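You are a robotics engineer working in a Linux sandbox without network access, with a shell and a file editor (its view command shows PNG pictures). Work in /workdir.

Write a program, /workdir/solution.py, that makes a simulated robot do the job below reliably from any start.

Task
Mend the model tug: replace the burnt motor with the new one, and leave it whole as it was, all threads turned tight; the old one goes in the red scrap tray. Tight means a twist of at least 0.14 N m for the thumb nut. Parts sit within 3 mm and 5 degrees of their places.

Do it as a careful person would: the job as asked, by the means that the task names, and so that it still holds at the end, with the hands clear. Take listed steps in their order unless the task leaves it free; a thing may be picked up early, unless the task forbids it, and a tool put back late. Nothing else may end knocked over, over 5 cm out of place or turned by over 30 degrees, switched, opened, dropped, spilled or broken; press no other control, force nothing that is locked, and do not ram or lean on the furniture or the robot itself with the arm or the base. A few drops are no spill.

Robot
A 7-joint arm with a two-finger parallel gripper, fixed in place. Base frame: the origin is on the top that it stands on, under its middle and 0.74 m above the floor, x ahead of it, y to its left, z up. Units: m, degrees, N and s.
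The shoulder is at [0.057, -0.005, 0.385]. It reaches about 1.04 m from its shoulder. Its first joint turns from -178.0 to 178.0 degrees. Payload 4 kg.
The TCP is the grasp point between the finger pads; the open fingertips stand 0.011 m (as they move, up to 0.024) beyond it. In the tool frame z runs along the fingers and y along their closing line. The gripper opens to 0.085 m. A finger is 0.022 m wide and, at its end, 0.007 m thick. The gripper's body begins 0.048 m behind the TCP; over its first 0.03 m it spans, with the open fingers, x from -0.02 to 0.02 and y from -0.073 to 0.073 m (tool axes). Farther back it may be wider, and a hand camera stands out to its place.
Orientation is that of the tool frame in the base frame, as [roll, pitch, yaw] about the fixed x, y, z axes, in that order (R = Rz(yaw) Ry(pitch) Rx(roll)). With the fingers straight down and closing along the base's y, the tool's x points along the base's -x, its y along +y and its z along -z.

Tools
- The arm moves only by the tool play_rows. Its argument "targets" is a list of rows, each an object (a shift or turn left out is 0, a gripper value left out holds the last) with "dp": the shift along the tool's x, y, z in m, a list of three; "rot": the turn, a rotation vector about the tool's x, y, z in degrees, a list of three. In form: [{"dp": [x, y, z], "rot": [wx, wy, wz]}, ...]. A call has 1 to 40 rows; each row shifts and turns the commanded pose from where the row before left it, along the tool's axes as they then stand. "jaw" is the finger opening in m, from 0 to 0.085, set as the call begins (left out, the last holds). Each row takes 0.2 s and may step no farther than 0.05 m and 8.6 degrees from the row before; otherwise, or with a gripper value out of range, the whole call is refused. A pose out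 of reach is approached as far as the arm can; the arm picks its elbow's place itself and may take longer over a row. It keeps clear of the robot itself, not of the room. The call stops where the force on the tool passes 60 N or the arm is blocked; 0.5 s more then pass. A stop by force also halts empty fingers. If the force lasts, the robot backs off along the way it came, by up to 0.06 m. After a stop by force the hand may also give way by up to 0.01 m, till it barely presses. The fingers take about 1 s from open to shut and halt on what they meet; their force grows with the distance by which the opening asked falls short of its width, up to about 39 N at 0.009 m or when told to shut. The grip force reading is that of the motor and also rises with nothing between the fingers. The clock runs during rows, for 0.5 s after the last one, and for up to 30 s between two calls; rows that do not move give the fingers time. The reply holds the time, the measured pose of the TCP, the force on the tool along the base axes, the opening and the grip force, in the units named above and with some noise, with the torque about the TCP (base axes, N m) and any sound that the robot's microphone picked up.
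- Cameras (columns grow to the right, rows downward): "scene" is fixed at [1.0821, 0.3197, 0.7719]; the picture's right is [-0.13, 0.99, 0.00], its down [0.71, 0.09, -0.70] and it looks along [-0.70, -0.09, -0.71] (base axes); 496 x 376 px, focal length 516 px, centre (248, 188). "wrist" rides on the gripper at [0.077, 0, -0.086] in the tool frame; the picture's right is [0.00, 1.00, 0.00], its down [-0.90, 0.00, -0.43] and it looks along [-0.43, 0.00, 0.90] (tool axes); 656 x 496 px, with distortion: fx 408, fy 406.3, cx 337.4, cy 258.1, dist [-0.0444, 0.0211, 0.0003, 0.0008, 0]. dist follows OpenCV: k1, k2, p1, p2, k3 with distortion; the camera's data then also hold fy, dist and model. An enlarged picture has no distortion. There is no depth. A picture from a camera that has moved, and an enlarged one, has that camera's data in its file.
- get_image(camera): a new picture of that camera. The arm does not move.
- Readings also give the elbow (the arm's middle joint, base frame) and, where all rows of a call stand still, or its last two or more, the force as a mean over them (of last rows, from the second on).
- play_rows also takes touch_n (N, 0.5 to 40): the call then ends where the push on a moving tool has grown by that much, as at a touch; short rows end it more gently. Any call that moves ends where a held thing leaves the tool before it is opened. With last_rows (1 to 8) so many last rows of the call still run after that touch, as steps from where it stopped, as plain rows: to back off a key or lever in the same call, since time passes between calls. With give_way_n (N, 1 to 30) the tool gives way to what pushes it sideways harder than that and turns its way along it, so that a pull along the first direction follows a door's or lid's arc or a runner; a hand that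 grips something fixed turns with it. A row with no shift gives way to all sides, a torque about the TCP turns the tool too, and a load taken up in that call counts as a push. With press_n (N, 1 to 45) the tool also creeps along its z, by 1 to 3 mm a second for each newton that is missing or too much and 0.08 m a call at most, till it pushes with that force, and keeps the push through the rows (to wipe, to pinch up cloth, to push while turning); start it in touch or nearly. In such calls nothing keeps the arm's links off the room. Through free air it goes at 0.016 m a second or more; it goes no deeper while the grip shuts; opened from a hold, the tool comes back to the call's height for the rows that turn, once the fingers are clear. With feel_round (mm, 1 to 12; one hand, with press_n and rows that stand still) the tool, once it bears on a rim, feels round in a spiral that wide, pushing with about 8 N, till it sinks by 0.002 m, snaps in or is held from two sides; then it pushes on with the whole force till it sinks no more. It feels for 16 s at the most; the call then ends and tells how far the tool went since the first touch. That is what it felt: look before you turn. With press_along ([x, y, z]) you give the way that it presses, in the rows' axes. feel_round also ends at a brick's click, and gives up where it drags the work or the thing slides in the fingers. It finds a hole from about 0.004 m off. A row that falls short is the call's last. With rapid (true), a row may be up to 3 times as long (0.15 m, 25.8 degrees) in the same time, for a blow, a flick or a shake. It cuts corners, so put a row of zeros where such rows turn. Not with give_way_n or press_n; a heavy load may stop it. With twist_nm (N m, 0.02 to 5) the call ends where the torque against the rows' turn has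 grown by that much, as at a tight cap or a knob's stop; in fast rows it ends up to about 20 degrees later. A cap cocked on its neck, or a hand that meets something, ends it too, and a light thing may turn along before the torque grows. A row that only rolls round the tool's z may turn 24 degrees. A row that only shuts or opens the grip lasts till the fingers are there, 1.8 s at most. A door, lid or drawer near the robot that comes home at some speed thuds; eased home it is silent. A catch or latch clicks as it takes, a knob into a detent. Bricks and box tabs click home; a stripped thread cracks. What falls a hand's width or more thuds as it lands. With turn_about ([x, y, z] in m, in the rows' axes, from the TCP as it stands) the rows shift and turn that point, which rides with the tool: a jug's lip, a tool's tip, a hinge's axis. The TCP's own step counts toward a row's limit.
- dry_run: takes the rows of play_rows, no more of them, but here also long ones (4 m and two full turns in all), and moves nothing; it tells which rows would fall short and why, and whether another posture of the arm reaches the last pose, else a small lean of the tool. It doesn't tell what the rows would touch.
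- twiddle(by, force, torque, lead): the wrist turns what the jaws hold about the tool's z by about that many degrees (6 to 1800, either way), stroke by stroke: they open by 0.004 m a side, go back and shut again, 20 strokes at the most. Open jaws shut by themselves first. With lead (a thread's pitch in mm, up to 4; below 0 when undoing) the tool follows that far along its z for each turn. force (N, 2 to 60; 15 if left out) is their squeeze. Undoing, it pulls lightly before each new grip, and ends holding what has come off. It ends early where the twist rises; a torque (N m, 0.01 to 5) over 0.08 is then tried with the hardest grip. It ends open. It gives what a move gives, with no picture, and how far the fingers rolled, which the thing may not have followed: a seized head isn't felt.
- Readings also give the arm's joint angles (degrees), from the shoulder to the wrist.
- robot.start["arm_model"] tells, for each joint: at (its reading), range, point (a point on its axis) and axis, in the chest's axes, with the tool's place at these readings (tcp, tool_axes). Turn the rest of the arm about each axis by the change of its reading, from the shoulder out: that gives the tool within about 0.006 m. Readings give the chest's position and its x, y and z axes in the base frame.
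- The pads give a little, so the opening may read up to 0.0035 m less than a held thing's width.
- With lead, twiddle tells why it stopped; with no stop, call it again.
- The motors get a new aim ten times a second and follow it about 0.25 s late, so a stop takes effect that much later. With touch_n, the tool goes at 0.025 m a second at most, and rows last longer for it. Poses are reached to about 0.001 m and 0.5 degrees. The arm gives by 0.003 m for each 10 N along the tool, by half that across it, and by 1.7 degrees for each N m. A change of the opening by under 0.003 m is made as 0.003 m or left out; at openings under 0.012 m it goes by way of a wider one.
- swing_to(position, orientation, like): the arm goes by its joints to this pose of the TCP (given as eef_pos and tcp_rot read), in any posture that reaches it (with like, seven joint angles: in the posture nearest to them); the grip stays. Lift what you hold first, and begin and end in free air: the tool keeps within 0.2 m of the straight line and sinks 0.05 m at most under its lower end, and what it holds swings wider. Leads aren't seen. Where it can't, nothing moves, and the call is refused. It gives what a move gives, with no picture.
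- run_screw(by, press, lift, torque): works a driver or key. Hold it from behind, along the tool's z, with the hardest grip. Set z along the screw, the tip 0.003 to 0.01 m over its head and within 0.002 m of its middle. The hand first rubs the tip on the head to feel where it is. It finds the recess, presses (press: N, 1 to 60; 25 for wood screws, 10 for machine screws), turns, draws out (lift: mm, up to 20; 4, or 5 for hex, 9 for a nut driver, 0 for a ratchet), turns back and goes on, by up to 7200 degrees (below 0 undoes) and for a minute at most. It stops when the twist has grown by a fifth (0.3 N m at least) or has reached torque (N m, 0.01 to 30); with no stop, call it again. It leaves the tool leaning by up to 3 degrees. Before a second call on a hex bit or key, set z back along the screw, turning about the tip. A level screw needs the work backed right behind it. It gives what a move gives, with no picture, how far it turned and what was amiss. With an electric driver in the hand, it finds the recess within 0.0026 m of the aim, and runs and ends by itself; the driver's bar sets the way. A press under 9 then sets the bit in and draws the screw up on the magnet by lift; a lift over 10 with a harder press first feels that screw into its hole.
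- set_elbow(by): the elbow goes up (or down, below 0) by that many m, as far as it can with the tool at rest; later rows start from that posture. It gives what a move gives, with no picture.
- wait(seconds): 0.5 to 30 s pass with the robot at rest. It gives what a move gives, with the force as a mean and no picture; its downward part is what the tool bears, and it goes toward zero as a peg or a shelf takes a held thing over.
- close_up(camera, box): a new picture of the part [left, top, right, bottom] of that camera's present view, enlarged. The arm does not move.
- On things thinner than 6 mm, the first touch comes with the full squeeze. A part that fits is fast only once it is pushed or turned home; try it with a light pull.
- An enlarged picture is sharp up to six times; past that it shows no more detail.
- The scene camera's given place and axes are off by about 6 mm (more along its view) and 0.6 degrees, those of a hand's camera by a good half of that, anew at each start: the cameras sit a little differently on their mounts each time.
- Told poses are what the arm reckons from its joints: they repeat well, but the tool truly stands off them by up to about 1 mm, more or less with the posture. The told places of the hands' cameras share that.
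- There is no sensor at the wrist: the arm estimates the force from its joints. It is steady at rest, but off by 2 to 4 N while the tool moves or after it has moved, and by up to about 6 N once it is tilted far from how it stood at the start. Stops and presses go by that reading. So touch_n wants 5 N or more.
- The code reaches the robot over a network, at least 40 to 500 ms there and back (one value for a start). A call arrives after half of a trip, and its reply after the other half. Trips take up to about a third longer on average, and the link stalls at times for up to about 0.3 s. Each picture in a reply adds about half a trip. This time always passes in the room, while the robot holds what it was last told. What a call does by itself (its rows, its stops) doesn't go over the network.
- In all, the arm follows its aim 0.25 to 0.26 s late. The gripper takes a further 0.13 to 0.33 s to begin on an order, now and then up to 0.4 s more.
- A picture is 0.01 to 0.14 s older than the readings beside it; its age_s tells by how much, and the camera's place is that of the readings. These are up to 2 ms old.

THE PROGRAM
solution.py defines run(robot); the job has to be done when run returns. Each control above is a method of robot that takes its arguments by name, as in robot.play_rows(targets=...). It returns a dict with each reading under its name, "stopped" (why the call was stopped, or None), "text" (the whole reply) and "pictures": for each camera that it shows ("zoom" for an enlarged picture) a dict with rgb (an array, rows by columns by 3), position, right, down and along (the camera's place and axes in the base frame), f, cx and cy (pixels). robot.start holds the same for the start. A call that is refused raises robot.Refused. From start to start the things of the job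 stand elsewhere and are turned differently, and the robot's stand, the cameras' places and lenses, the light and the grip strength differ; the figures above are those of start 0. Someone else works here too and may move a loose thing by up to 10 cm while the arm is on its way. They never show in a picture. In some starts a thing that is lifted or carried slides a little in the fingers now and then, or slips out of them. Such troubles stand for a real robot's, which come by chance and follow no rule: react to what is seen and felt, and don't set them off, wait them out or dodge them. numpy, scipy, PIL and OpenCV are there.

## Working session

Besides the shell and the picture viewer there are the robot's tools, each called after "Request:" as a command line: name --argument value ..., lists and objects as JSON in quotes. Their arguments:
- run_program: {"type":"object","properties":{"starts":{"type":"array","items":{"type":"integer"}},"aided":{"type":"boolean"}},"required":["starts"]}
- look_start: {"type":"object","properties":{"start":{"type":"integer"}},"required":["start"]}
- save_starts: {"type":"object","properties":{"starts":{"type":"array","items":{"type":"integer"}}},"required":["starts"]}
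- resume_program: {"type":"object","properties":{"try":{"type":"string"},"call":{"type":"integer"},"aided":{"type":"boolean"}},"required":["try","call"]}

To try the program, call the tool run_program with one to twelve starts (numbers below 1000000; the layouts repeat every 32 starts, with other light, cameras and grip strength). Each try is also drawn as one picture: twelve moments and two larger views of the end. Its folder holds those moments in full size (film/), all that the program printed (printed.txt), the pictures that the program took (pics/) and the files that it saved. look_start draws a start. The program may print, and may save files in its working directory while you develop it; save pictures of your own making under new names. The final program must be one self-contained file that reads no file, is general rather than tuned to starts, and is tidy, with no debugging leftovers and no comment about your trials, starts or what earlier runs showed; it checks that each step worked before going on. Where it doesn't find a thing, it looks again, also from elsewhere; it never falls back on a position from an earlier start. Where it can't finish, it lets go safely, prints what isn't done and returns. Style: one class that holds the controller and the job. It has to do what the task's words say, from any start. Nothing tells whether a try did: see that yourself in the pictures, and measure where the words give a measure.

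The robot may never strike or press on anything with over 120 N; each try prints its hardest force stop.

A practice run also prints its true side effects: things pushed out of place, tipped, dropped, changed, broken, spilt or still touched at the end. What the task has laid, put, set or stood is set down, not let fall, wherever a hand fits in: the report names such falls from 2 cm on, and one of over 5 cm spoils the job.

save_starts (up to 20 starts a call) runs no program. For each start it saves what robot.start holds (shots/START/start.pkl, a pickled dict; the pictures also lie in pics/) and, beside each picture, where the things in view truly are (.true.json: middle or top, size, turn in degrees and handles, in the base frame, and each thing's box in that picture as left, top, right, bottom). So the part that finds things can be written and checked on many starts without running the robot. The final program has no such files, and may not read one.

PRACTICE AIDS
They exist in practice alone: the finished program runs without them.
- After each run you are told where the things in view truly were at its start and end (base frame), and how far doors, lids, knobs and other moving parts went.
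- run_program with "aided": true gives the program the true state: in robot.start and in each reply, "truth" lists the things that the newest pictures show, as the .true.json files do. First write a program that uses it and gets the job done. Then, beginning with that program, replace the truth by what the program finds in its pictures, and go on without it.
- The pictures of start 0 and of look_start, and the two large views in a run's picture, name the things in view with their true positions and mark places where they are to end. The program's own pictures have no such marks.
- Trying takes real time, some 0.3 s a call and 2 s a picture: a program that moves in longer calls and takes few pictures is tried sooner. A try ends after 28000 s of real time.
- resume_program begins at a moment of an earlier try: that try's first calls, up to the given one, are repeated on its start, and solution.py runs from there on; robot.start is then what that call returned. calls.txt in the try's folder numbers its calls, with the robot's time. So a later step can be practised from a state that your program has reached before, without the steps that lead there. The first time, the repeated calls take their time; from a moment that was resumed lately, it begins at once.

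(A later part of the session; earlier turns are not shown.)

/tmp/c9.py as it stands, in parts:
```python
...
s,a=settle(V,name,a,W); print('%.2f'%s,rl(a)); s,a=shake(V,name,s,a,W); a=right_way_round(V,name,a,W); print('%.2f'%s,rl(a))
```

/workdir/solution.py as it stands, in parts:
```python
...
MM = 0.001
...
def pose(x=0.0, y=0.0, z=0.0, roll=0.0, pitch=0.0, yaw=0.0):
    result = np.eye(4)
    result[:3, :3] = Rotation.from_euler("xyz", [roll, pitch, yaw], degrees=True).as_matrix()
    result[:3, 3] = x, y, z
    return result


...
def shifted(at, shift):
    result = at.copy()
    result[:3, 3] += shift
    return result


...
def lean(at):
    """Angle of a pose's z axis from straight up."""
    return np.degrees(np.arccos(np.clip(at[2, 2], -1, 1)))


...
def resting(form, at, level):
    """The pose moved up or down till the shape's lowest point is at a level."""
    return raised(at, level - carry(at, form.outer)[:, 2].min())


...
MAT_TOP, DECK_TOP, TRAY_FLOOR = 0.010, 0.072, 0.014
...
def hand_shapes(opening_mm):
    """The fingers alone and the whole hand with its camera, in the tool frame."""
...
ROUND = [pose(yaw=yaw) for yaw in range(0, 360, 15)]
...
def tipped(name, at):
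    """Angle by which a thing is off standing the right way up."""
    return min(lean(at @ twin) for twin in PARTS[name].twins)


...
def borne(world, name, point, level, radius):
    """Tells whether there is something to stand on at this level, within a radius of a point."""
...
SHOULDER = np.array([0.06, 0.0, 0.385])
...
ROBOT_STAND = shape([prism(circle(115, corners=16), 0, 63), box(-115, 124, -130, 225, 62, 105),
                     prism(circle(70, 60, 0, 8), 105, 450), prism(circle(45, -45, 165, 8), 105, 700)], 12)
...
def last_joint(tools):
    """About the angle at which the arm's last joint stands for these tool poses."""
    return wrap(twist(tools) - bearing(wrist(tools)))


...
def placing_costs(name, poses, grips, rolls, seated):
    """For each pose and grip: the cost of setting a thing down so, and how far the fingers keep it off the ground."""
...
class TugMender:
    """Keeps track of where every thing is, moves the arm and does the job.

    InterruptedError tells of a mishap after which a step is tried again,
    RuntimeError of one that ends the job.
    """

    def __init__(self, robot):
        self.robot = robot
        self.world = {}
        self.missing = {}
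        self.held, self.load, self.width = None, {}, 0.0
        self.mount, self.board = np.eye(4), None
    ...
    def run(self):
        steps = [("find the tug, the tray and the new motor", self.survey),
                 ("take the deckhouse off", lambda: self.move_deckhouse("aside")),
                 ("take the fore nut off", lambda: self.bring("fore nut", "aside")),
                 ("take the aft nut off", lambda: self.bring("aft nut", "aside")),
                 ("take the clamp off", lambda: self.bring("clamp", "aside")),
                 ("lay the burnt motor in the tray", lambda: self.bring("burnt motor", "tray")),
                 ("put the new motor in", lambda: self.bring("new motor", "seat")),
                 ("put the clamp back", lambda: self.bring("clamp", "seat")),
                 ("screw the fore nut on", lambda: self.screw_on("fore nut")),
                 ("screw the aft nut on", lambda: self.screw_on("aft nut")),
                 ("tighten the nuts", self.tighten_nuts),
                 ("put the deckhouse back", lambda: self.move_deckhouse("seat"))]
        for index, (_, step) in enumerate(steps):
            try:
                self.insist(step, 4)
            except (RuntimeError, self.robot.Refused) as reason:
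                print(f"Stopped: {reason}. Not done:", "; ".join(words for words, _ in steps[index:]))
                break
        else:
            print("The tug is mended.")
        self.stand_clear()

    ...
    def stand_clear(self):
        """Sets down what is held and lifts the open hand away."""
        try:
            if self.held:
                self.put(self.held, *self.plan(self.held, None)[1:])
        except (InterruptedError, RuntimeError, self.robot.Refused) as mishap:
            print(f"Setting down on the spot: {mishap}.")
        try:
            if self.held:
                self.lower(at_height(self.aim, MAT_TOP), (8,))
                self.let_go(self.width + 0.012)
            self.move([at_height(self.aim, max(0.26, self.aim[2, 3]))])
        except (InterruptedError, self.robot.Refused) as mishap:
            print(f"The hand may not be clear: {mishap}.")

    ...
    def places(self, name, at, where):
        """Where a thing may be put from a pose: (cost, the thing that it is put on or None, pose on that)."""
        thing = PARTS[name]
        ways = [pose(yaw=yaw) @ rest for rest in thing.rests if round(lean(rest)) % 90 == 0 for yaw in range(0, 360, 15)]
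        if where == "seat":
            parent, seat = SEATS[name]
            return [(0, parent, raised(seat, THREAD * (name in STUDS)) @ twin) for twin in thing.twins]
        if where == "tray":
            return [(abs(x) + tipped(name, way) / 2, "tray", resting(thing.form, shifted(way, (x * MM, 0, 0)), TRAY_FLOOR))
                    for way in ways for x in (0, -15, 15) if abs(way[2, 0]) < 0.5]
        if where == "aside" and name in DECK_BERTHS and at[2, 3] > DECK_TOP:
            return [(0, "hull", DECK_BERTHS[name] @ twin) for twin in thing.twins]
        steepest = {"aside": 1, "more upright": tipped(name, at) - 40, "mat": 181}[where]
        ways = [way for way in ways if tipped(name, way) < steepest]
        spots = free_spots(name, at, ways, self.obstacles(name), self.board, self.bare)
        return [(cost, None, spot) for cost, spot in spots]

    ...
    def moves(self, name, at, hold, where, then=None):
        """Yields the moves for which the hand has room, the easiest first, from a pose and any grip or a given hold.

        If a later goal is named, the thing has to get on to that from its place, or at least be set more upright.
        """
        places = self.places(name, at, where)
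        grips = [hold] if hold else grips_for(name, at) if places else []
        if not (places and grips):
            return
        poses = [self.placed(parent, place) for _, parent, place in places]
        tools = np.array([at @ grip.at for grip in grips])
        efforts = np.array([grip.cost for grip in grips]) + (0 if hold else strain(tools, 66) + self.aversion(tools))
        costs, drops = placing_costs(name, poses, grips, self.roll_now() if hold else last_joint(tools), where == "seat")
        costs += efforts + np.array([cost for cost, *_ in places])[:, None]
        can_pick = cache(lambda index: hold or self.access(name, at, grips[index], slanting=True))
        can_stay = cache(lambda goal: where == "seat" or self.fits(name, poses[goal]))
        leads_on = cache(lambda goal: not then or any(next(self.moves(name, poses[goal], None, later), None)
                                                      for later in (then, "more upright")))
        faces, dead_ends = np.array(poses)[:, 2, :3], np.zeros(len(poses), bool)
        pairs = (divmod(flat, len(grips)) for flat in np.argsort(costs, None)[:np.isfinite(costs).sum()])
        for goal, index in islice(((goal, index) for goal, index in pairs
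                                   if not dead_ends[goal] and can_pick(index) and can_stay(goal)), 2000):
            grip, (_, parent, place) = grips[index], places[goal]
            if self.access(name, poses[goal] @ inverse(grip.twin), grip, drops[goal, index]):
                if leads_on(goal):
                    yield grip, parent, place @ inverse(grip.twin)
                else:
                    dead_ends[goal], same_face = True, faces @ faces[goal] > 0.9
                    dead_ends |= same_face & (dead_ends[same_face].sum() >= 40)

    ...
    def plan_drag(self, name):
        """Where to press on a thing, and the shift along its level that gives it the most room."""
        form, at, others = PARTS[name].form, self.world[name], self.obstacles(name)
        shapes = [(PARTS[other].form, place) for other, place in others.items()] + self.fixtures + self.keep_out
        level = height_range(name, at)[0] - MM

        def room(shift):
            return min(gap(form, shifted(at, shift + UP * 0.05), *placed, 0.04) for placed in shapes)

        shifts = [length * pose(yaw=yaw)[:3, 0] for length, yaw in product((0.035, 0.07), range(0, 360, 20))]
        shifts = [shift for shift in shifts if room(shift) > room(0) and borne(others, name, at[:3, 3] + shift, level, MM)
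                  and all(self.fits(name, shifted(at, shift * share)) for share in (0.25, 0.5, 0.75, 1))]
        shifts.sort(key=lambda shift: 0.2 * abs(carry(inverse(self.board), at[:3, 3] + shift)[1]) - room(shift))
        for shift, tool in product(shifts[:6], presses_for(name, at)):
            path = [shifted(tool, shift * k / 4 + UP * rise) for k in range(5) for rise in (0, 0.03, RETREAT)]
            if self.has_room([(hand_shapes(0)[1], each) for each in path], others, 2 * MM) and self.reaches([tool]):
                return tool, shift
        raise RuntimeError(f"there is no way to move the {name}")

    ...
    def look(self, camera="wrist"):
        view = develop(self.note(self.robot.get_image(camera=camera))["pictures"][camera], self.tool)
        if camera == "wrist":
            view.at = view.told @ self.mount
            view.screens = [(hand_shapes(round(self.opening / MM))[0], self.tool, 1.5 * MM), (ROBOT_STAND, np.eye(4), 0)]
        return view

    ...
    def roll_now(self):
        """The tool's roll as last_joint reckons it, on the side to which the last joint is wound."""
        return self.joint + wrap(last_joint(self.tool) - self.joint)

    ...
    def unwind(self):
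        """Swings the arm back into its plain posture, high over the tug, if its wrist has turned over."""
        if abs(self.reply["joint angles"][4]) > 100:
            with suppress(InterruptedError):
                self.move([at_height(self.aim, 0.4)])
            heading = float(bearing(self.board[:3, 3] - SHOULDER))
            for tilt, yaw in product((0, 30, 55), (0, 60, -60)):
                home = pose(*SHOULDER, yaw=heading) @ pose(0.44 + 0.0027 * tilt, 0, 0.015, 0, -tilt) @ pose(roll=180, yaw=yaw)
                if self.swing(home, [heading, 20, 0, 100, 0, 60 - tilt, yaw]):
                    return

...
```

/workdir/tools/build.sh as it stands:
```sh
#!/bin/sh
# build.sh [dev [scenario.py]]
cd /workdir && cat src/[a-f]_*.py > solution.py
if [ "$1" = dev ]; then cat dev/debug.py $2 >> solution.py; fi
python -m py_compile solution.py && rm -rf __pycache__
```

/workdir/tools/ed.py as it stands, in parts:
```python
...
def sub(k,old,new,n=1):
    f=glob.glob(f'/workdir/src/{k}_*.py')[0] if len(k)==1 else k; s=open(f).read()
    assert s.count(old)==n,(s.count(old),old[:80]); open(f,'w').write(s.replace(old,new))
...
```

```bash
cd /workdir && cat src/d_things.py src/e_planning.py; cat dev/debug.py; cat dev/check.py
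```

```text
# ---------------------------------------------------------------- finding things

SURE = 0.45
IN_PLACE = (1, 1, 0, 0, 0, 2)
ON_LEVEL = (5, 5, 0, 0, 0, 8)
ASKEW = (5, 5, 4, 8, 8, 8)
BETWEEN_PADS = (5, 1, 5, 1, 8, 1)
WIDE = (3, 2, 1.5, 1, 0.7, 0.4)
LEVELS = (MAT_TOP, 0.0, TRAY_FLOOR, DECK_TOP, 0.075, 0.095, 0.103, 0.109)


def blockers(world, name):
    return [(PARTS[other].form, at, 0.5 * MM) for other, at in world.items() if other != name]


@cache
def ways_to_lie(name):
    thing, ways = PARTS[name], []
    for rest, yaw in product(thing.rests, range(0, 360, 15)):
        way = pose(yaw=yaw) @ rest
        if all(abs(way @ twin - other).max() > 0.05 for other in ways for twin in thing.twins):
            ways.append(way)
    return ways


def height_range(name, at):
    heights = carry(at, PARTS[name].form.outer)[:, 2]
    return heights.min(), heights.max()


def tipped(name, at):
    """Angle by which a thing is off standing the right way up."""
    return min(lean(at @ twin) for twin in PARTS[name].twins)


def mismatch(name, at, place):
    """Distance and angle between a thing and a place, whichever twin of it suits best."""
    if PARTS[name].twins is ROUND:
        return distance(at, place), lean(inverse(place) @ at)
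    return distance(at, place), min(turn_between(at @ twin, place) for twin in PARTS[name].twins)


def laid_flat(name, at):
    """The nearest pose in which a thing lies on one of its faces, and the angle to it."""
    thing = PARTS[name]
    ups = [at[:3, :3] @ twin[:3, :3] @ rest[2, :3] for rest in thing.rests for twin in thing.twins]
    up = max(ups, key=lambda axis: axis[2])
    return spun(at, leant(up, UP)), lean(leant(up, UP))


def roof_levels(world):
    """The height of the deckhouse's upper face, if it is known."""
    walls = PARTS["deckhouse"].form.corners[0]
    return tuple(carry(at, walls)[:, 2].max() for name, at in world.items() if name == "deckhouse")


def borne(world, name, point, level, radius):
    """Tells whether there is something to stand on at this level, within a radius of a point."""
    shapes = [(form, at) for form, at, _ in blockers(world, name)]
    if level <= MAT_TOP:
        return all(clearance(np.array([[*point[:2], level + 4 * MM]]), *placed)[0] > 0 for placed in shapes)
    below = np.c_[np.r_[[point[:2]], circle(radius, *point[:2], 8)], np.full(9, level - MM)]
    return any(clearance(below, *placed).min() < 0.3 * MM for placed in shapes)


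def buried(name, at, shapes):
    """Tells whether a thing at a pose would reach into any of some placed shapes."""
    points = carry(at, PARTS[name].form.outer)
    return any(clearance(points, form, place).min() < -3 * MM for form, place, *_ in shapes)


def refit(views, name, at, world, slack, sizes=(2, 1.2, 0.7, 0.4), axes=np.eye(4)):
    """Fits a thing from a guess at its pose, seeking edges within sizes (mm): (likeness, pose)."""
    form, others = PARTS[name].form, blockers(world, name)
    scale = MM * views[0].focal[0] / distance(views[0].at, at)
    fitted = fit(views, form, at, others, slack, [max(2, round(size * scale)) for size in sizes], axes)
    if PARTS[name].twins is ROUND:
        spin = inverse(fitted) @ at
        fitted = fitted @ pose(yaw=np.degrees(np.arctan2(spin[1, 0] - spin[0, 1], spin[0, 0] + spin[1, 1])))
    marks = np.array([likeness(view, form, fitted, others) for view in views])
    return marks[:, 0] @ marks[:, 1] / max(marks[:, 1].sum(), 0.2), fitted


def in_sight(view, name, world):
    """What share of a thing a view should show."""
    return likeness(view, PARTS[name].form, world[name], blockers(world, name))[1]


def settle(views, name, at, world):
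    """Fits a thing askew, and flat on each level that may bear it; the best: (likeness, pose)."""
    form = PARTS[name].form
    score, free = refit(views, name, at, world, ASKEW, WIDE)
    propped = any(gap(form, free, other, other_at, 4 * MM) < 4 * MM for other, other_at, _ in blockers(world, name))
    found = [(score - (0.07 if propped else 0.2), free)]
    flat, angle = laid_flat(name, free)
    ray = flat[:3, 3] - views[0].at[:3, 3]
    for level in LEVELS + roof_levels(world):
        drop = resting(form, flat, level)[2, 3] - flat[2, 3]
        if angle < 15 and abs(drop) < 8 * MM and borne(world, name, flat[:3, 3], level, 0.3 * max(form.high)):
            score, placed = refit(views, name, shifted(flat, ray * drop / ray[2]), world, ON_LEVEL)
            found.append((score - 0.03 * (level == 0), placed))
    return best(found)


def credit(views, name, score, at, world):
    """Marks a fit down if the thing would be mostly out of sight, upset or inside another: (likeness, pose)."""
    others = blockers(world, name)
    share = np.mean([likeness(view, PARTS[name].form, at, others)[1] for view in views])
    return score * min(1.0, share / 0.5) * (not buried(name, at, others)) - 0.04 * (tipped(name, at) > 45), at


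def shake(views, name, score, at, world):
    """Fits a thing that may lean on something from tilted guesses, as long as these do better: (likeness, pose)."""
    for _ in range(4 if score > 0.2 and PARTS[name].pinches else 0):
        ray = unit(at[:3, 3] - views[0].at[:3, 3])
        starts = [shifted(spun(at, leant(UP, unit(np.r_[side, 1]))), ray * depth)
                  for side, depth in product(circle(0.35, corners=6), (-0.01, 0.01))]
        fits = [refit(views, name, start, world, (8, 8, 8, 15, 15, 15), (6, 4) + WIDE) for start in starts]
        other = best(credit(views, name, *found, world) for found in fits)
        if other[0] < score + 0.08:
            break
        score, at = other[0] - 0.07, other[1]
    return score, at


def fallen(views, name, last, world):
    """Fits a thing that has come down on whatever lies under a pose: (likeness, pose)."""
    form, others = PARTS[name].form, blockers(world, name)
    while height_range(name, last)[0] > MAT_TOP and not buried(name, last, others):
        last = raised(last, -2 * MM)
    at = best(sweep(views[0], form, turned(last, yaw), others, 0.04) for yaw in range(-24, 25, 6))[1]
    return credit(views, name, *shake(views, name, *settle(views, name, at, world), world), world)


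def right_way_round(views, name, at, world):
    """Of the poses that give a thing the same outline, the one that suits its details and what sits on it."""
    def worth(way):
        seats = {other: way @ seat for other, (parent, seat) in SEATS.items() if parent == name and other not in world}
        seen = {other: seat for other, seat in seats.items()
                if refit(views, other, seat, world | {name: way}, IN_PLACE)[0] > SURE}
        return len(seen) + refit(views, name, way, world | seen, IN_PLACE)[0]

    return max((at @ pose(yaw=turn) for turn in PARTS[name].turns), key=worth)


def track(view, name, at, world):
    """Fits a thing that should be about where it was: (likeness, pose)."""
    thing, others = PARTS[name], blockers(world, name)
    slid = best(sweep(view, thing.form, turned(at, yaw), others, 0.015)
                for yaw in ((0,) if thing.twins is ROUND else range(-12, 13, 3)))[1]
    found = [refit([view], name, start, world, ON_LEVEL, WIDE) for start in (at, slid)]
    at = best(found)[1]
    if thing.pinches:
        score, other = settle([view], name, at, world)
        return best(found + [(score - 0.02, other)])
    # One edge of a rail is easily taken for the other.
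    return best(found + [refit([view], name, shifted(at, (x, y, 0)), world, ON_LEVEL)
                         for x, y in circle(3 * MM, corners=6)])


def track_held(view, name, at, world):
    """Fits a thing between the pads, where it may have slid: (likeness, pose)."""
    stayed = refit([view], name, at, world, (0, 0.3, 0, 0, 0, 0.3), axes=view.tool)
    starts = [shifted(at, view.tool[:3, :3] @ (x * MM, 0, z * MM))
              for x, z in ((0, 0), (2.5, 2), (5, 5), (-2.5, -2), (-5, -4), (0, 8))]
    score, slid = best(refit([view], name, start, world, BETWEEN_PADS, WIDE, view.tool) for start in starts)
    return best([stayed, (score - 0.03, slid)])


def seek(views, name, world, area):
    """Looks for a thing lying any way on any level, mostly on a placed shape: all (likeness, pose)."""
    view, thing, others = views[0], PARTS[name], blockers(world, name)
    span = np.sort(thing.form.high - thing.form.low)
    size = span[1] * view.focal[0] / view.at[2, 3]
    clear = ~cover(view, view.screens)
    likely, taken = cover(view, [(*area, 0)]), cover(view, others)
    pixels = [pixel for cue in thing.cues for allowed in (likely & ~taken, likely & taken, ~likely)
              for pixel in patches(view, cue, size, 3, (clear & allowed).astype(np.float32))]
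    guesses = []
    for pixel, level in product(pixels, (MAT_TOP, DECK_TOP, 0.1, *roof_levels(world)) if thing.pinches else [MAT_TOP]):
        if borne(world, name, on_level(view, pixel, level + span[0] / 2), level, span[1] / 2):
            for way in ways_to_lie(name):
                lying = resting(thing.form, way, level)
                start = shifted(lying, on_level(view, pixel, level + span[0] / 2) * (1, 1, 0))
                worth, at = sweep(view, thing.form, start, others, 0.5 * span[2] + 0.006, max(2.0, size / 20))
                guesses.append((worth - 0.02 * (tipped(name, at) > 45), at))
    found, tried = [], []
    for worth, at in ranked(guesses):
        near = [other for other in tried if distance(at, other) < 0.03]
        alike = [other for other in near if distance(at, other) < 0.008 and turn_between(at, other) < 20]
        if len(tried) < 14 and len(near) < 4 and not alike and worth > 0.4 and not buried(name, at, others):
            tried.append(at)
            at = refit([view], name, at, world, ON_LEVEL, (4, 3, 2))[1]
            score, at = settle(views, name, at, world) if thing.pinches else track(view, name, at, world)
            found.append(credit(views, name, score, at, world))
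    return found


# ---------------------------------------------------------------- planning

SHOULDER = np.array([0.06, 0.0, 0.385])
WRIST_BEHIND_TCP = 0.3095
HAND_CAMERA = np.array([0.077, 0.0, -0.086])
ROBOT_STAND = shape([prism(circle(115, corners=16), 0, 63), box(-115, 124, -130, 225, 62, 105),
                     prism(circle(70, 60, 0, 8), 105, 450), prism(circle(45, -45, 165, 8), 105, 700)], 12)
# The repair board that the tug stands on, the table, and the room that the hand leaves to the leaflet.
BOARD = shape([box(-380, 380, -210, 150, 0, 10)], 50)
TABLE = shape([box(-900, 900, -900, 900, -50, 0)], 100)
LEAFLET = shape([prism([(160, 0), (420, 0), (420, 275), (352, 275)], -300, 360, at=ALONG_X)], 30)
CELL = 0.01
CELLS = np.array([[(x * CELL, y * CELL, MAT_TOP) for x in range(-36, 37)] for y in range(-24, 25)])
SEARCH_GRID = np.array([(x * CELL, y * CELL, 0.02) for x in range(-45, 46, 5) for y in range(-25, 16, 5)])
SLANTS = np.array([pose(pitch=tilt) for tilt in np.unique(np.outer((1, -1), (0, 8, 16, 24, 32, 39, 45, 51, 58, 64)))])


def twist(tools):
    """Heading of tools that point more or less down."""
    return np.degrees(np.arctan2(tools[..., 1, 0] + tools[..., 0, 1], tools[..., 0, 0] - tools[..., 1, 1]))


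def wrist(tools):
    return tools[..., :3, 3] - WRIST_BEHIND_TCP * tools[..., :3, 2] - SHOULDER


def last_joint(tools):
    """About the angle at which the arm's last joint stands for these tool poses."""
    return wrap(twist(tools) - bearing(wrist(tools)))


def strain(tools, steepest):
    """Cost of tool poses, in degrees of tilt; infinite where the arm can't get there."""
    tilt = np.degrees(np.arccos(np.clip(-tools[..., 2, 2], -1, 1)))
    reach, roll = np.linalg.norm(wrist(tools), axis=-1), abs(last_joint(tools))
    cost = (tilt + 2 * np.maximum(tilt - 46, 0) + 0.1 * roll + np.maximum(roll - 150, 0)
            + 500 * (np.maximum(0.28 - reach, 0) + np.maximum(reach - 0.69, 0)))
    return np.where((tilt <= steepest) & (reach > 0.255) & (reach < 0.72), cost, np.inf)


def lowest_tip(tools, width):
    """Height of the lowest corner of the fingertips."""
    return (tools[..., 2, 3] + tip_reach(width) * tools[..., 2, 2] - 0.011 * abs(tools[..., 2, 0])
            - (width / 2 + 0.0073) * abs(tools[..., 2, 1]))


def between(start, target, joint, count):
    """Poses on the way round the arm's foot to a target; the last joint, now at joint, stays in its range."""
    joint = joint + wrap(last_joint(start) - joint)
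    turn = last_joint(target) - joint + wrap(bearing(wrist(target)) - bearing(wrist(start)))
    a, b = shifted(start, -SHOULDER), shifted(target, -SHOULDER)
    swing = wrap(bearing(b[:3, 3]) - bearing(a[:3, 3]))
    way = []
    for share in np.arange(1, count + 1) / count:
        mixed = (1 - share) * pose(yaw=swing * share) @ a + share * pose(yaw=swing * (share - 1)) @ b
        at = leant(-UP, unit(mixed[:3, 2])) @ pose(roll=180, yaw=twist(start) + turn * share)
        way.append(shifted(at, SHOULDER + mixed[:3, 3]))
    return way


def alike(tools, other):
    return (abs(tools - other) < (0.3, 0.3, 0.3, 0.01)).all((-2, -1))


def rows_along(start, path, step, turn):
    """Rows that lead through some poses, in steps of at most so many metres and degrees."""
    rows = []
    for target in path:
        change = inverse(start) @ target
        shift, spin = change[:3, 3], Rotation.from_matrix(change[:3, :3]).as_rotvec()
        count = int(max(np.linalg.norm(shift) / step, np.degrees(np.linalg.norm(spin)) / turn)) + 1
        rows += [{"dp": Rotation.from_rotvec(-spin * k / count).apply(shift / count).tolist(),
                  "rot": np.degrees(spin / count).tolist()} for k in range(count)]
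        start = target
    return rows


def grips_for(name, at):
    """All ways to pinch a thing where it lies, each with the tool's pose in the thing's frame."""
    thing, floor, grips = PARTS[name], height_range(name, at)[0], []
    signs = (1,) if thing.twins is ROUND else (1, -1)
    for (axis, width, centre, bites, cost), twin, sign in product(thing.pinches, thing.twins, signs):
        across, middle = sign * (at @ twin)[:3, axis], carry(at @ twin, np.multiply(centre, MM))
        if abs(across[2]) > 0.75:
            continue
        down = unit(across * across[2] - UP)
        upright = np.eye(4)
        upright[:3] = np.c_[np.cross(across, down), across, down, middle]
        for slanted, bite, aside in product(upright @ SLANTS, bites, (0, 5, -5)):
            tool = shifted(slanted, slanted[:3, :3] @ (aside * MM, 0, bite * MM - tip_reach(width * MM)))
            spared = max(0.0, floor + 1.3 * MM - lowest_tip(tool, width * MM))
            left, off_centre = bite + spared * tool[2, 2] / MM, abs(aside + spared * tool[2, 0] / MM)
            if left > -1 and off_centre < 10:
                grips.append(SimpleNamespace(at=inverse(at) @ raised(tool, spared), twin=twin, width=width * MM,
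                                             cost=cost + 3 * (bites[0] - left) + off_centre))
    return grips


def placing_costs(name, poses, grips, rolls, seated):
    """For each pose and grip: the cost of setting a thing down so, and how far the fingers keep it off the ground."""
    holds = np.array([inverse(grip.twin) @ grip.at for grip in grips])
    widths = np.array([grip.width for grip in grips])
    costs, drops = [], []
    for at in poses:
        tools = at @ holds
        drops.append(np.maximum(height_range(name, at)[0] + 1.2 * MM - lowest_tip(tools, widths), 0))
        cost = 4000 * drops[-1] + strain(tools, 30 if seated else 66) + 0.1 * abs(last_joint(tools) - rolls)
        costs.append(np.where(drops[-1] < (0.002 if seated else 0.006), cost, np.inf))
    return np.array(costs), np.array(drops)


def presses_for(name, at):
    """Tool poses at which the lowest edge of the shut fingertips bears on top of a thing, the easiest first."""
    form = PARTS[name].form
    tops = carry(at, form.skin)[form.outward @ at[2, :3] > 0.7]
    tops = tops[tops[:, 2] > tops[:, 2].max(initial=0) - 4 * MM]
    tools, costs = [], []
    for top, tilt, yaw in product(tops[::1 + len(tops) // 40], (0, 15, 30, 45), range(0, 360, 30)):
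        tools.append(pose(*top, 0, tilt, yaw) @ pose(roll=180) @ pose(-0.011 * (tilt > 0), 0, -tip_reach(0)))
        costs.append(strain(tools[-1], 66) + 4000 * np.linalg.norm((top - at[:3, 3])[:2]))
    return [tools[index] for index in np.argsort(costs) if np.isfinite(costs[index])]


def mat_in_view(view, points):
    """Tells which points are seen to be bare mat."""
    pixels = project(view, points)
    inside = in_frame(view, pixels, 4)
    u, v = np.round(pixels[inside]).astype(int).T
    inside[inside] = tint_likeness(view, view.rgb[v, u])[0] > 0.5
    return inside


def footprint(name, at, origin, size):
    """Mask of the board's cells that a thing covers; origin is the cell of the board's origin."""
    mask = np.zeros(size, np.uint8)
    cells = carry(at, PARTS[name].form.outer)[:, :2] / CELL + origin
    return cv2.fillConvexPoly(mask, cv2.convexHull(np.round(cells).astype(np.int32)), 1)


def free_spots(name, at, ways, world, board, bare):
    """Places on the bare mat for a thing to lie in some ways, clear of all else: (cost, pose)."""
    def want_of_room(blocked, wanted):
        room = CELL * cv2.distanceTransform((blocked == 0).astype(np.uint8), cv2.DIST_L2, 5)
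        return np.where(blocked, 1e6, 1000 * np.maximum(wanted - room, 0))

    crowding = want_of_room(~bare, 0.025) + sum(
        want_of_room(footprint(other, inverse(board) @ place, -CELLS[0, 0, :2] / CELL, bare.shape),
                     0.05 if other == "hull" else 0.065) for other, place in world.items())
    points = carry(board, CELLS)
    trouble = (100 * np.linalg.norm(points[..., :2] - at[:2, 3], axis=-1)
               + 500 * np.maximum(abs(np.linalg.norm((points - SHOULDER)[..., :2], axis=-1) - 0.48) - 0.15, 0))
    spots = []
    for way in ways:
        costs = trouble + cv2.dilate(crowding, footprint(name, way, (9, 9), (19, 19)))
        for _ in range(4):
            cost, _, cell, _ = cv2.minMaxLoc(costs)
            cv2.circle(costs, cell, 8, 1e6, -1)
            if cost < 1e6:
                place = resting(PARTS[name].form, board @ shifted(way, CELLS[cell[1], cell[0]]), MAT_TOP)
                askance = abs(wrap(bearing(place[:3, 0]) - bearing(place[:3, 3] - SHOULDER)))
                spots.append((cost + 3 * tipped(name, way) + 0.12 * askance * (PARTS[name].twins is not ROUND), place))
    return spots


# ======== DEV ONLY ========
import pickle, time, traceback, warnings; warnings.filterwarnings("ignore", "Gimbal")
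np.set_printoptions(precision=1, suppress=True, linewidth=200)
_F = open('detail.txt', 'w'); _LOG = []; _S = {}
def det(*a): print('%6.1f' % _S['m'].reply['t'], *a, file=_F, flush=True)
def _rel(at):
    m = _S['m']; b = np.eye(4) if m.board is None else m.board
    if at is None: return None
    d = inverse(b) @ at
    return '(%.1f %.1f %.1f|%.1f %.1f %.1f)' % (*d[:3, 3] * 1000, *Rotation.from_matrix(d[:3, :3]).as_euler('xyz', degrees=True))
def _fmt(x):
    if isinstance(x, np.ndarray) and x.shape == (4, 4): return _rel(x)
    if isinstance(x, SimpleNamespace): return 'grip w%.0f c%.0f' % (x.width * 1000, getattr(x, 'cost', 0)) if hasattr(x, 'width') else '#%d' % x.n if hasattr(x, 'n') else '.'
    if isinstance(x, (float, np.floating)): return '%.4g' % x
    if isinstance(x, (tuple, list)): return '[' + ' '.join(str(_fmt(y)) for y in x[:4]) + ']'
    if isinstance(x, dict): return ''
    return x
_NAMES = {'tug deckhouse': ('deckhouse', (0, 0, -0.0045)), 'thumb nut': ('nut', (0, 0, 0)), 'blue motor clamp': ('clamp', (0, 0, 0)), 'new motor': ('new motor', (0.0055, 0, 0)), 'burnt motor': ('burnt motor', (0.0055, 0, 0)), 'tug hull': ('hull', (0, 0, -0.062))}
def _wrap(owner, name, extra=None):
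    f = owner[name] if isinstance(owner, dict) else getattr(owner, name)
    def g(*a, **k):
        t = time.process_time(); b = a if isinstance(owner, dict) else a[1:]
        if name == 'track' and _S.get('in'): return f(*a, **k)
        _S['in'] = name == 'seek'
        try: r = f(*a, **k); _S['in'] = False
        except BaseException as e:
            det(name, *map(_fmt, b), '!!', repr(e)[:150]); raise
        t = time.process_time() - t
        det(name, *map(_fmt, b), '->', _fmt(sorted(r, key=lambda g: -g[0])[:3] if name == 'seek' else r), extra(_S['m']) if extra else '', 'cpu%.0f' % t if t > 1.5 else ''); return r
    if isinstance(owner, dict): owner[name] = g
    else: setattr(owner, name, g)
_look = TugMender.look
def _look2(m, camera='wrist'):
    r = m.note(m.robot.get_image(camera=camera)); real = m.robot
    m.robot = SimpleNamespace(get_image=lambda camera: r)
    try: v = _look(m, camera)
    finally: m.robot = real
    p = dict(r['pictures'][camera]); p['rgb'] = cv2.imencode('.png', p['rgb'])[1]; v.n = len(_LOG)
    _LOG.append(dict(tag='%.0f' % m.reply['t'], pic=p, p=m.tool[:3, 3], R=m.tool[:3, :3], o=m.opening, truth=r.get('truth'), things=m.things(), mount=m.mount, board=m.board, held=m.held))
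    return v
TugMender.look = _look2
_note = TugMender.note
def _note2(m, r):
    _S['m'] = m; _note(m, r)
    if r.get('sound'): det('SOUND', r['sound'])
    if r.get('stopped') and 'as much as was asked' not in r['stopped']: det('STOP', r['stopped'][:120])
    if 'out of reach, approached as far as the arm can' in r: det('SHORT', r['out of reach, approached as far as the arm can'])
    return r
TugMender.note = _note2
_play = TugMender.play
def _play2(m, rows, end, **o):
    j = m.reply['joint angles']
    try: return _play(m, rows, end, **o)
    except InterruptedError as e:
        if 'get there' in str(e): det('ASTRAY', _rel(m.tool), 'wanted', _rel(end), 'rows', len(rows), j, m.reply['joint angles'], m.reply['text'][:300].replace('\n', ' '))
        raise
TugMender.play = _play2
_roll = TugMender.roll
def _roll2(m, angle, *a, **k):
    r = _roll(m, angle, *a, **k)
    if angle == 13: _S.setdefault('seq', []).append('%.1f:%.2f' % (m.opening * 1000, m.reply['moment'][2]))
    return r
TugMender.roll = _roll2
for n in ('track', 'track_held', 'seek', 'find_tug', 'calibrate'): _wrap(globals(), n)
for n in ('plan', 'pick', 'put', 'see_nut', 'unscrew', 'locate', 'bring', 'lift', 'take_up', 'drag', 'plan_drag', 'swing'): _wrap(TugMender, n)
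_wrap(TugMender, 'lower', lambda m: str(m.reply['wrist_force']))
_wrap(TugMender, 'tighten', lambda m: ' '.join(_S.pop('seq', [])))
_wrap(TugMender, 'travel', lambda m: 'j3 %.0f j5 %.0f j6 %.0f j7 %.0f pred %.0f' % (*[m.reply['joint angles'][k] for k in (2,4,5,6)], last_joint(m.tool)))
_reach = TugMender.reaches
def _reach2(m, tools):
    r = _reach(m, tools)
    if not r: det('unreachable', _fmt(tools))
    return r
TugMender.reaches = _reach2
def run(robot):
    m = TugMender(robot)
    try: (scenario(m) if 'scenario' in globals() else m.run())
    except Exception: traceback.print_exc(limit=-4)
    finally: pickle.dump(_LOG, open('log.pkl', 'wb')); print('t', m.reply['t'], 'pics', len(_LOG))
"""check.py runs... : last true pose of the hidden parts relative to the hull (aided logs), hull drift"""
exec(open('/workdir/dev/base.py').read())
for r in sys.argv[1:]:
    L=pickle.load(open(f'{r}/log.pkl','rb')); last={}; h0=None; drift=[]; m0=None; m1=None
    for l in L:
        tr=truths(l['truth'])
        if 'new motor' in tr and tr['new motor'][2,3]<0.025 and not l['held']:
            if m0 is None: m0=tr['new motor']
            if m1 is None and distance(m0,tr['new motor'])>0.03: m1=tr['new motor']
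        if 'hull' not in tr: continue
        if h0 is None: h0=tr['hull']
        drift.append((l['tag'],err(tr['hull'],h0)))
        for n,a in tr.items():
            if n in('new motor','clamp','deckhouse'): last[n]=err(a,tr['hull']@SEATS[n][1])
            if 'nut' in n:
                k='fore nut' if (inverse(tr['hull'])@a)[0,3]>0 else 'aft nut'; last[k]=err(a,tr['hull']@SEATS[k][1])
    print(r[5:],' '.join(f"{n}{np.round(e[[0,1,2]+([5] if 'nut' not in n else [])],0).astype(int)}" for n,e in sorted(last.items())),'shove',None if m1 is None else (m0[:2,3],m1[:2,3]-m0[:2,3]))
    print('   drift',' '.join(f"{t}:{e[0]:.0f},{e[1]:.0f}" for t,e in drift[::8]+drift[-1:]))
```

```bash
cd /workdir && awk 'length>120{print FILENAME":"FNR": "length}' src/*.py; python -m pyflakes --version 2>/dev/null; cat tools/ed.py
```

```text
src/f_robot.py:188: 121
src/f_robot.py:193: 123
src/f_robot.py:232: 121
src/f_robot.py:401: 122
src/f_robot.py:571: 121
src/f_robot.py:756: 126
"""usage: from ed import sub; sub('f', old, new)"""
import glob
def sub(k,old,new,n=1):
    f=glob.glob(f'/workdir/src/{k}_*.py')[0] if len(k)==1 else k; s=open(f).read()
    assert s.count(old)==n,(s.count(old),old[:80]); open(f,'w').write(s.replace(old,new))
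def between(k,a,b,new):
    f=glob.glob(f'/workdir/src/{k}_*.py')[0] if len(k)==1 else k; s=open(f).read()
    assert s.count(a)==1,(s.count(a),a); i=s.index(a); j=s.index(b,i+1); open(f,'w').write(s[:i]+new+s[j:])
```

```bash
cd /workdir && PYTHONPATH=tools python - <<'E'
from ed import *
sub('f','''            except (RuntimeError, self.robot.Refused) as reason:
                print(f"Stopped''','''            except Exception as reason:
                print(f"Stopped''')
sub('f','''        except (InterruptedError, RuntimeError, self.robot.Refused) as mishap:
            print(f"Setting''','''        except Exception as mishap:
            print(f"Setting''')
sub('f','''    InterruptedError tells of a mishap after which a step is tried again,
    RuntimeError of one that ends the job.''','''    InterruptedError tells of a mishap after which a step is tried again;
    any other error ends the job.''')
sub('f','''        ways = [pose(yaw=yaw) @ rest for rest in thing.rests if round(lean(rest)) % 90 == 0 for yaw in range(0, 360, 15)]
''','''        ways = [turn @ rest for rest in thing.rests if round(lean(rest)) % 90 == 0 for turn in ROUND]
''')
sub('f','''            return [(abs(x) + tipped(name, way) / 2, "tray", resting(thing.form, shifted(way, (x * MM, 0, 0)), TRAY_FLOOR))
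''','''            return [(abs(x) + tipped(name, way) / 2, "tray", resting(thing.form, pose(x * MM) @ way, TRAY_FLOOR))
''')
sub('f','''        costs, drops = placing_costs(name, poses, grips, self.roll_now() if hold else last_joint(tools), where == "seat")
''','''        rolls = self.roll_now() if hold else last_joint(tools)
        costs, drops = placing_costs(name, poses, grips, rolls, where == "seat")
''')
sub('f','''        shifts = [shift for shift in shifts if room(shift) > room(0) and borne(others, name, at[:3, 3] + shift, level, MM)
''','''        shifts = [shift for shift in shifts if room(shift) > room(0)
                  and borne(others, name, at[:3, 3] + shift, level, MM)
''')
sub('f','''            view.screens = [(hand_shapes(round(self.opening / MM))[0], self.tool, 1.5 * MM), (ROBOT_STAND, np.eye(4), 0)]
''','''            fingers = hand_shapes(round(self.opening / MM))[0]
            view.screens = [(fingers, self.tool, 1.5 * MM), (ROBOT_STAND, np.eye(4), 0)]
''')
sub('f','''            for tilt, yaw in product((0, 30, 55), (0, 60, -60)):
                home = pose(*SHOULDER, yaw=heading) @ pose(0.44 + 0.0027 * tilt, 0, 0.015, 0, -tilt) @ pose(roll=180, yaw=yaw)
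''','''            ahead = pose(*SHOULDER, yaw=heading)
            for tilt, yaw in product((0, 30, 55), (0, 60, -60)):
                home = ahead @ pose(0.44 + 0.0027 * tilt, 0, 0.015, 0, -tilt) @ pose(roll=180, yaw=yaw)
''')
E
awk 'length>120{print FILENAME":"FNR": "length}' src/*.py
tools/build.sh && python - <<'E'
import ast,re
s=open('/workdir/solution.py').read()
t=ast.parse(s)
names=[n.name for n in ast.walk(t) if isinstance(n,(ast.FunctionDef,ast.ClassDef))]
names+=[x.id for n in t.body if isinstance(n,ast.Assign) for tg in n.targets for x in ast.walk(tg) if isinstance(x,ast.Name)]
for n in t.body:
    if isinstance(n,(ast.Import,ast.ImportFrom)): names+=[(a.asname or a.name) for a in n.names]
for n in sorted(set(names)):
    if len(re.findall(r'\b'+re.escape(n)+r'\b',s))<2: print('unused',n)
# unused args / locals
for f in ast.walk(t):
    if isinstance(f,ast.FunctionDef):
        loads={x.id for x in ast.walk(f) if isinstance(x,ast.Name) and isinstance(x.ctx,ast.Load)}
        stores={x.id for x in ast.walk(f) if isinstance(x,ast.Name) and isinstance(x.ctx,ast.Store)}|{a.arg for a in f.args.args}
        u=stores-loads-{'_','self'}
        if u: print(f.name,u)
E
cat /tmp/m1.py | head -30
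```

```text
unused __init__
import sys; A=sys.argv[1:]; sys.argv=sys.argv[:1]
exec(open('/workdir/dev/mock.py').read())
for s in range(int(A[0]),32,2):
    m=mender(s); out=[]; t=time.time()
    ok=all(bring(m,n,w,out) for n,w in JOB)
    print(s,ok,len(out),'%.0fs'%(time.time()-t),' | '.join(o for o in out if o.startswith('new m')) if len(out)>10 else '',flush=True)
```

```bash
cd /workdir
(python /tmp/m1.py 0 > /tmp/m0.txt 2>&1 &  python /tmp/m1.py 1 > /tmp/m1.txt 2>&1; wait); cat /tmp/m0.txt /tmp/m1.txt | cut -c1-100; tools/build.sh dev; cp -r src src_041
```

```text
0 True 10 1s 
2 True 10 1s 
4 True 10 1s 
6 True 10 1s 
8 True 10 1s 
10 True 11 4s new m>(-80 110 20|0) w51 c20 t0/0 j74/89 3s | new m>hull w24 c0 t0/0 j-1/12
12 True 10 1s 
14 True 10 2s 
16 True 10 1s 
18 True 10 1s 
20 True 10 1s 
22 True 10 1s 
24 True 10 1s 
26 True 10 1s 
28 True 10 1s 
30 True 10 1s 
1 True 10 1s 
3 True 10 3s 
5 True 10 1s 
7 True 11 7s new m>(-40 110 20|0) w51 c20 t0/0 j72/75 5s | new m>hull w24 c0 t0/0 j-14/0
9 True 10 1s 
11 True 10 1s 
13 True 10 1s 
15 True 10 1s 
17 True 11 5s new m>(-50 110 20|0) w51 c20 t0/0 j-70/89 4s | new m>hull w24 c0 t0/0 j-1/12
19 True 10 1s 
21 True 10 1s 
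23 True 10 1s 
25 True 10 1s 
27 True 11 3s new m>(-10 110 20|0) w51 c20 t0/0 j114/-93 2s | new m>hull w24 c0 t0/0 j-3/9
29 True 11 3s new m>(-40 110 20|0) w51 c20 t0/0 j80/-93 2s | new m>hull w24 c0 t0/0 j-3/9
31 True 10 1s 
```

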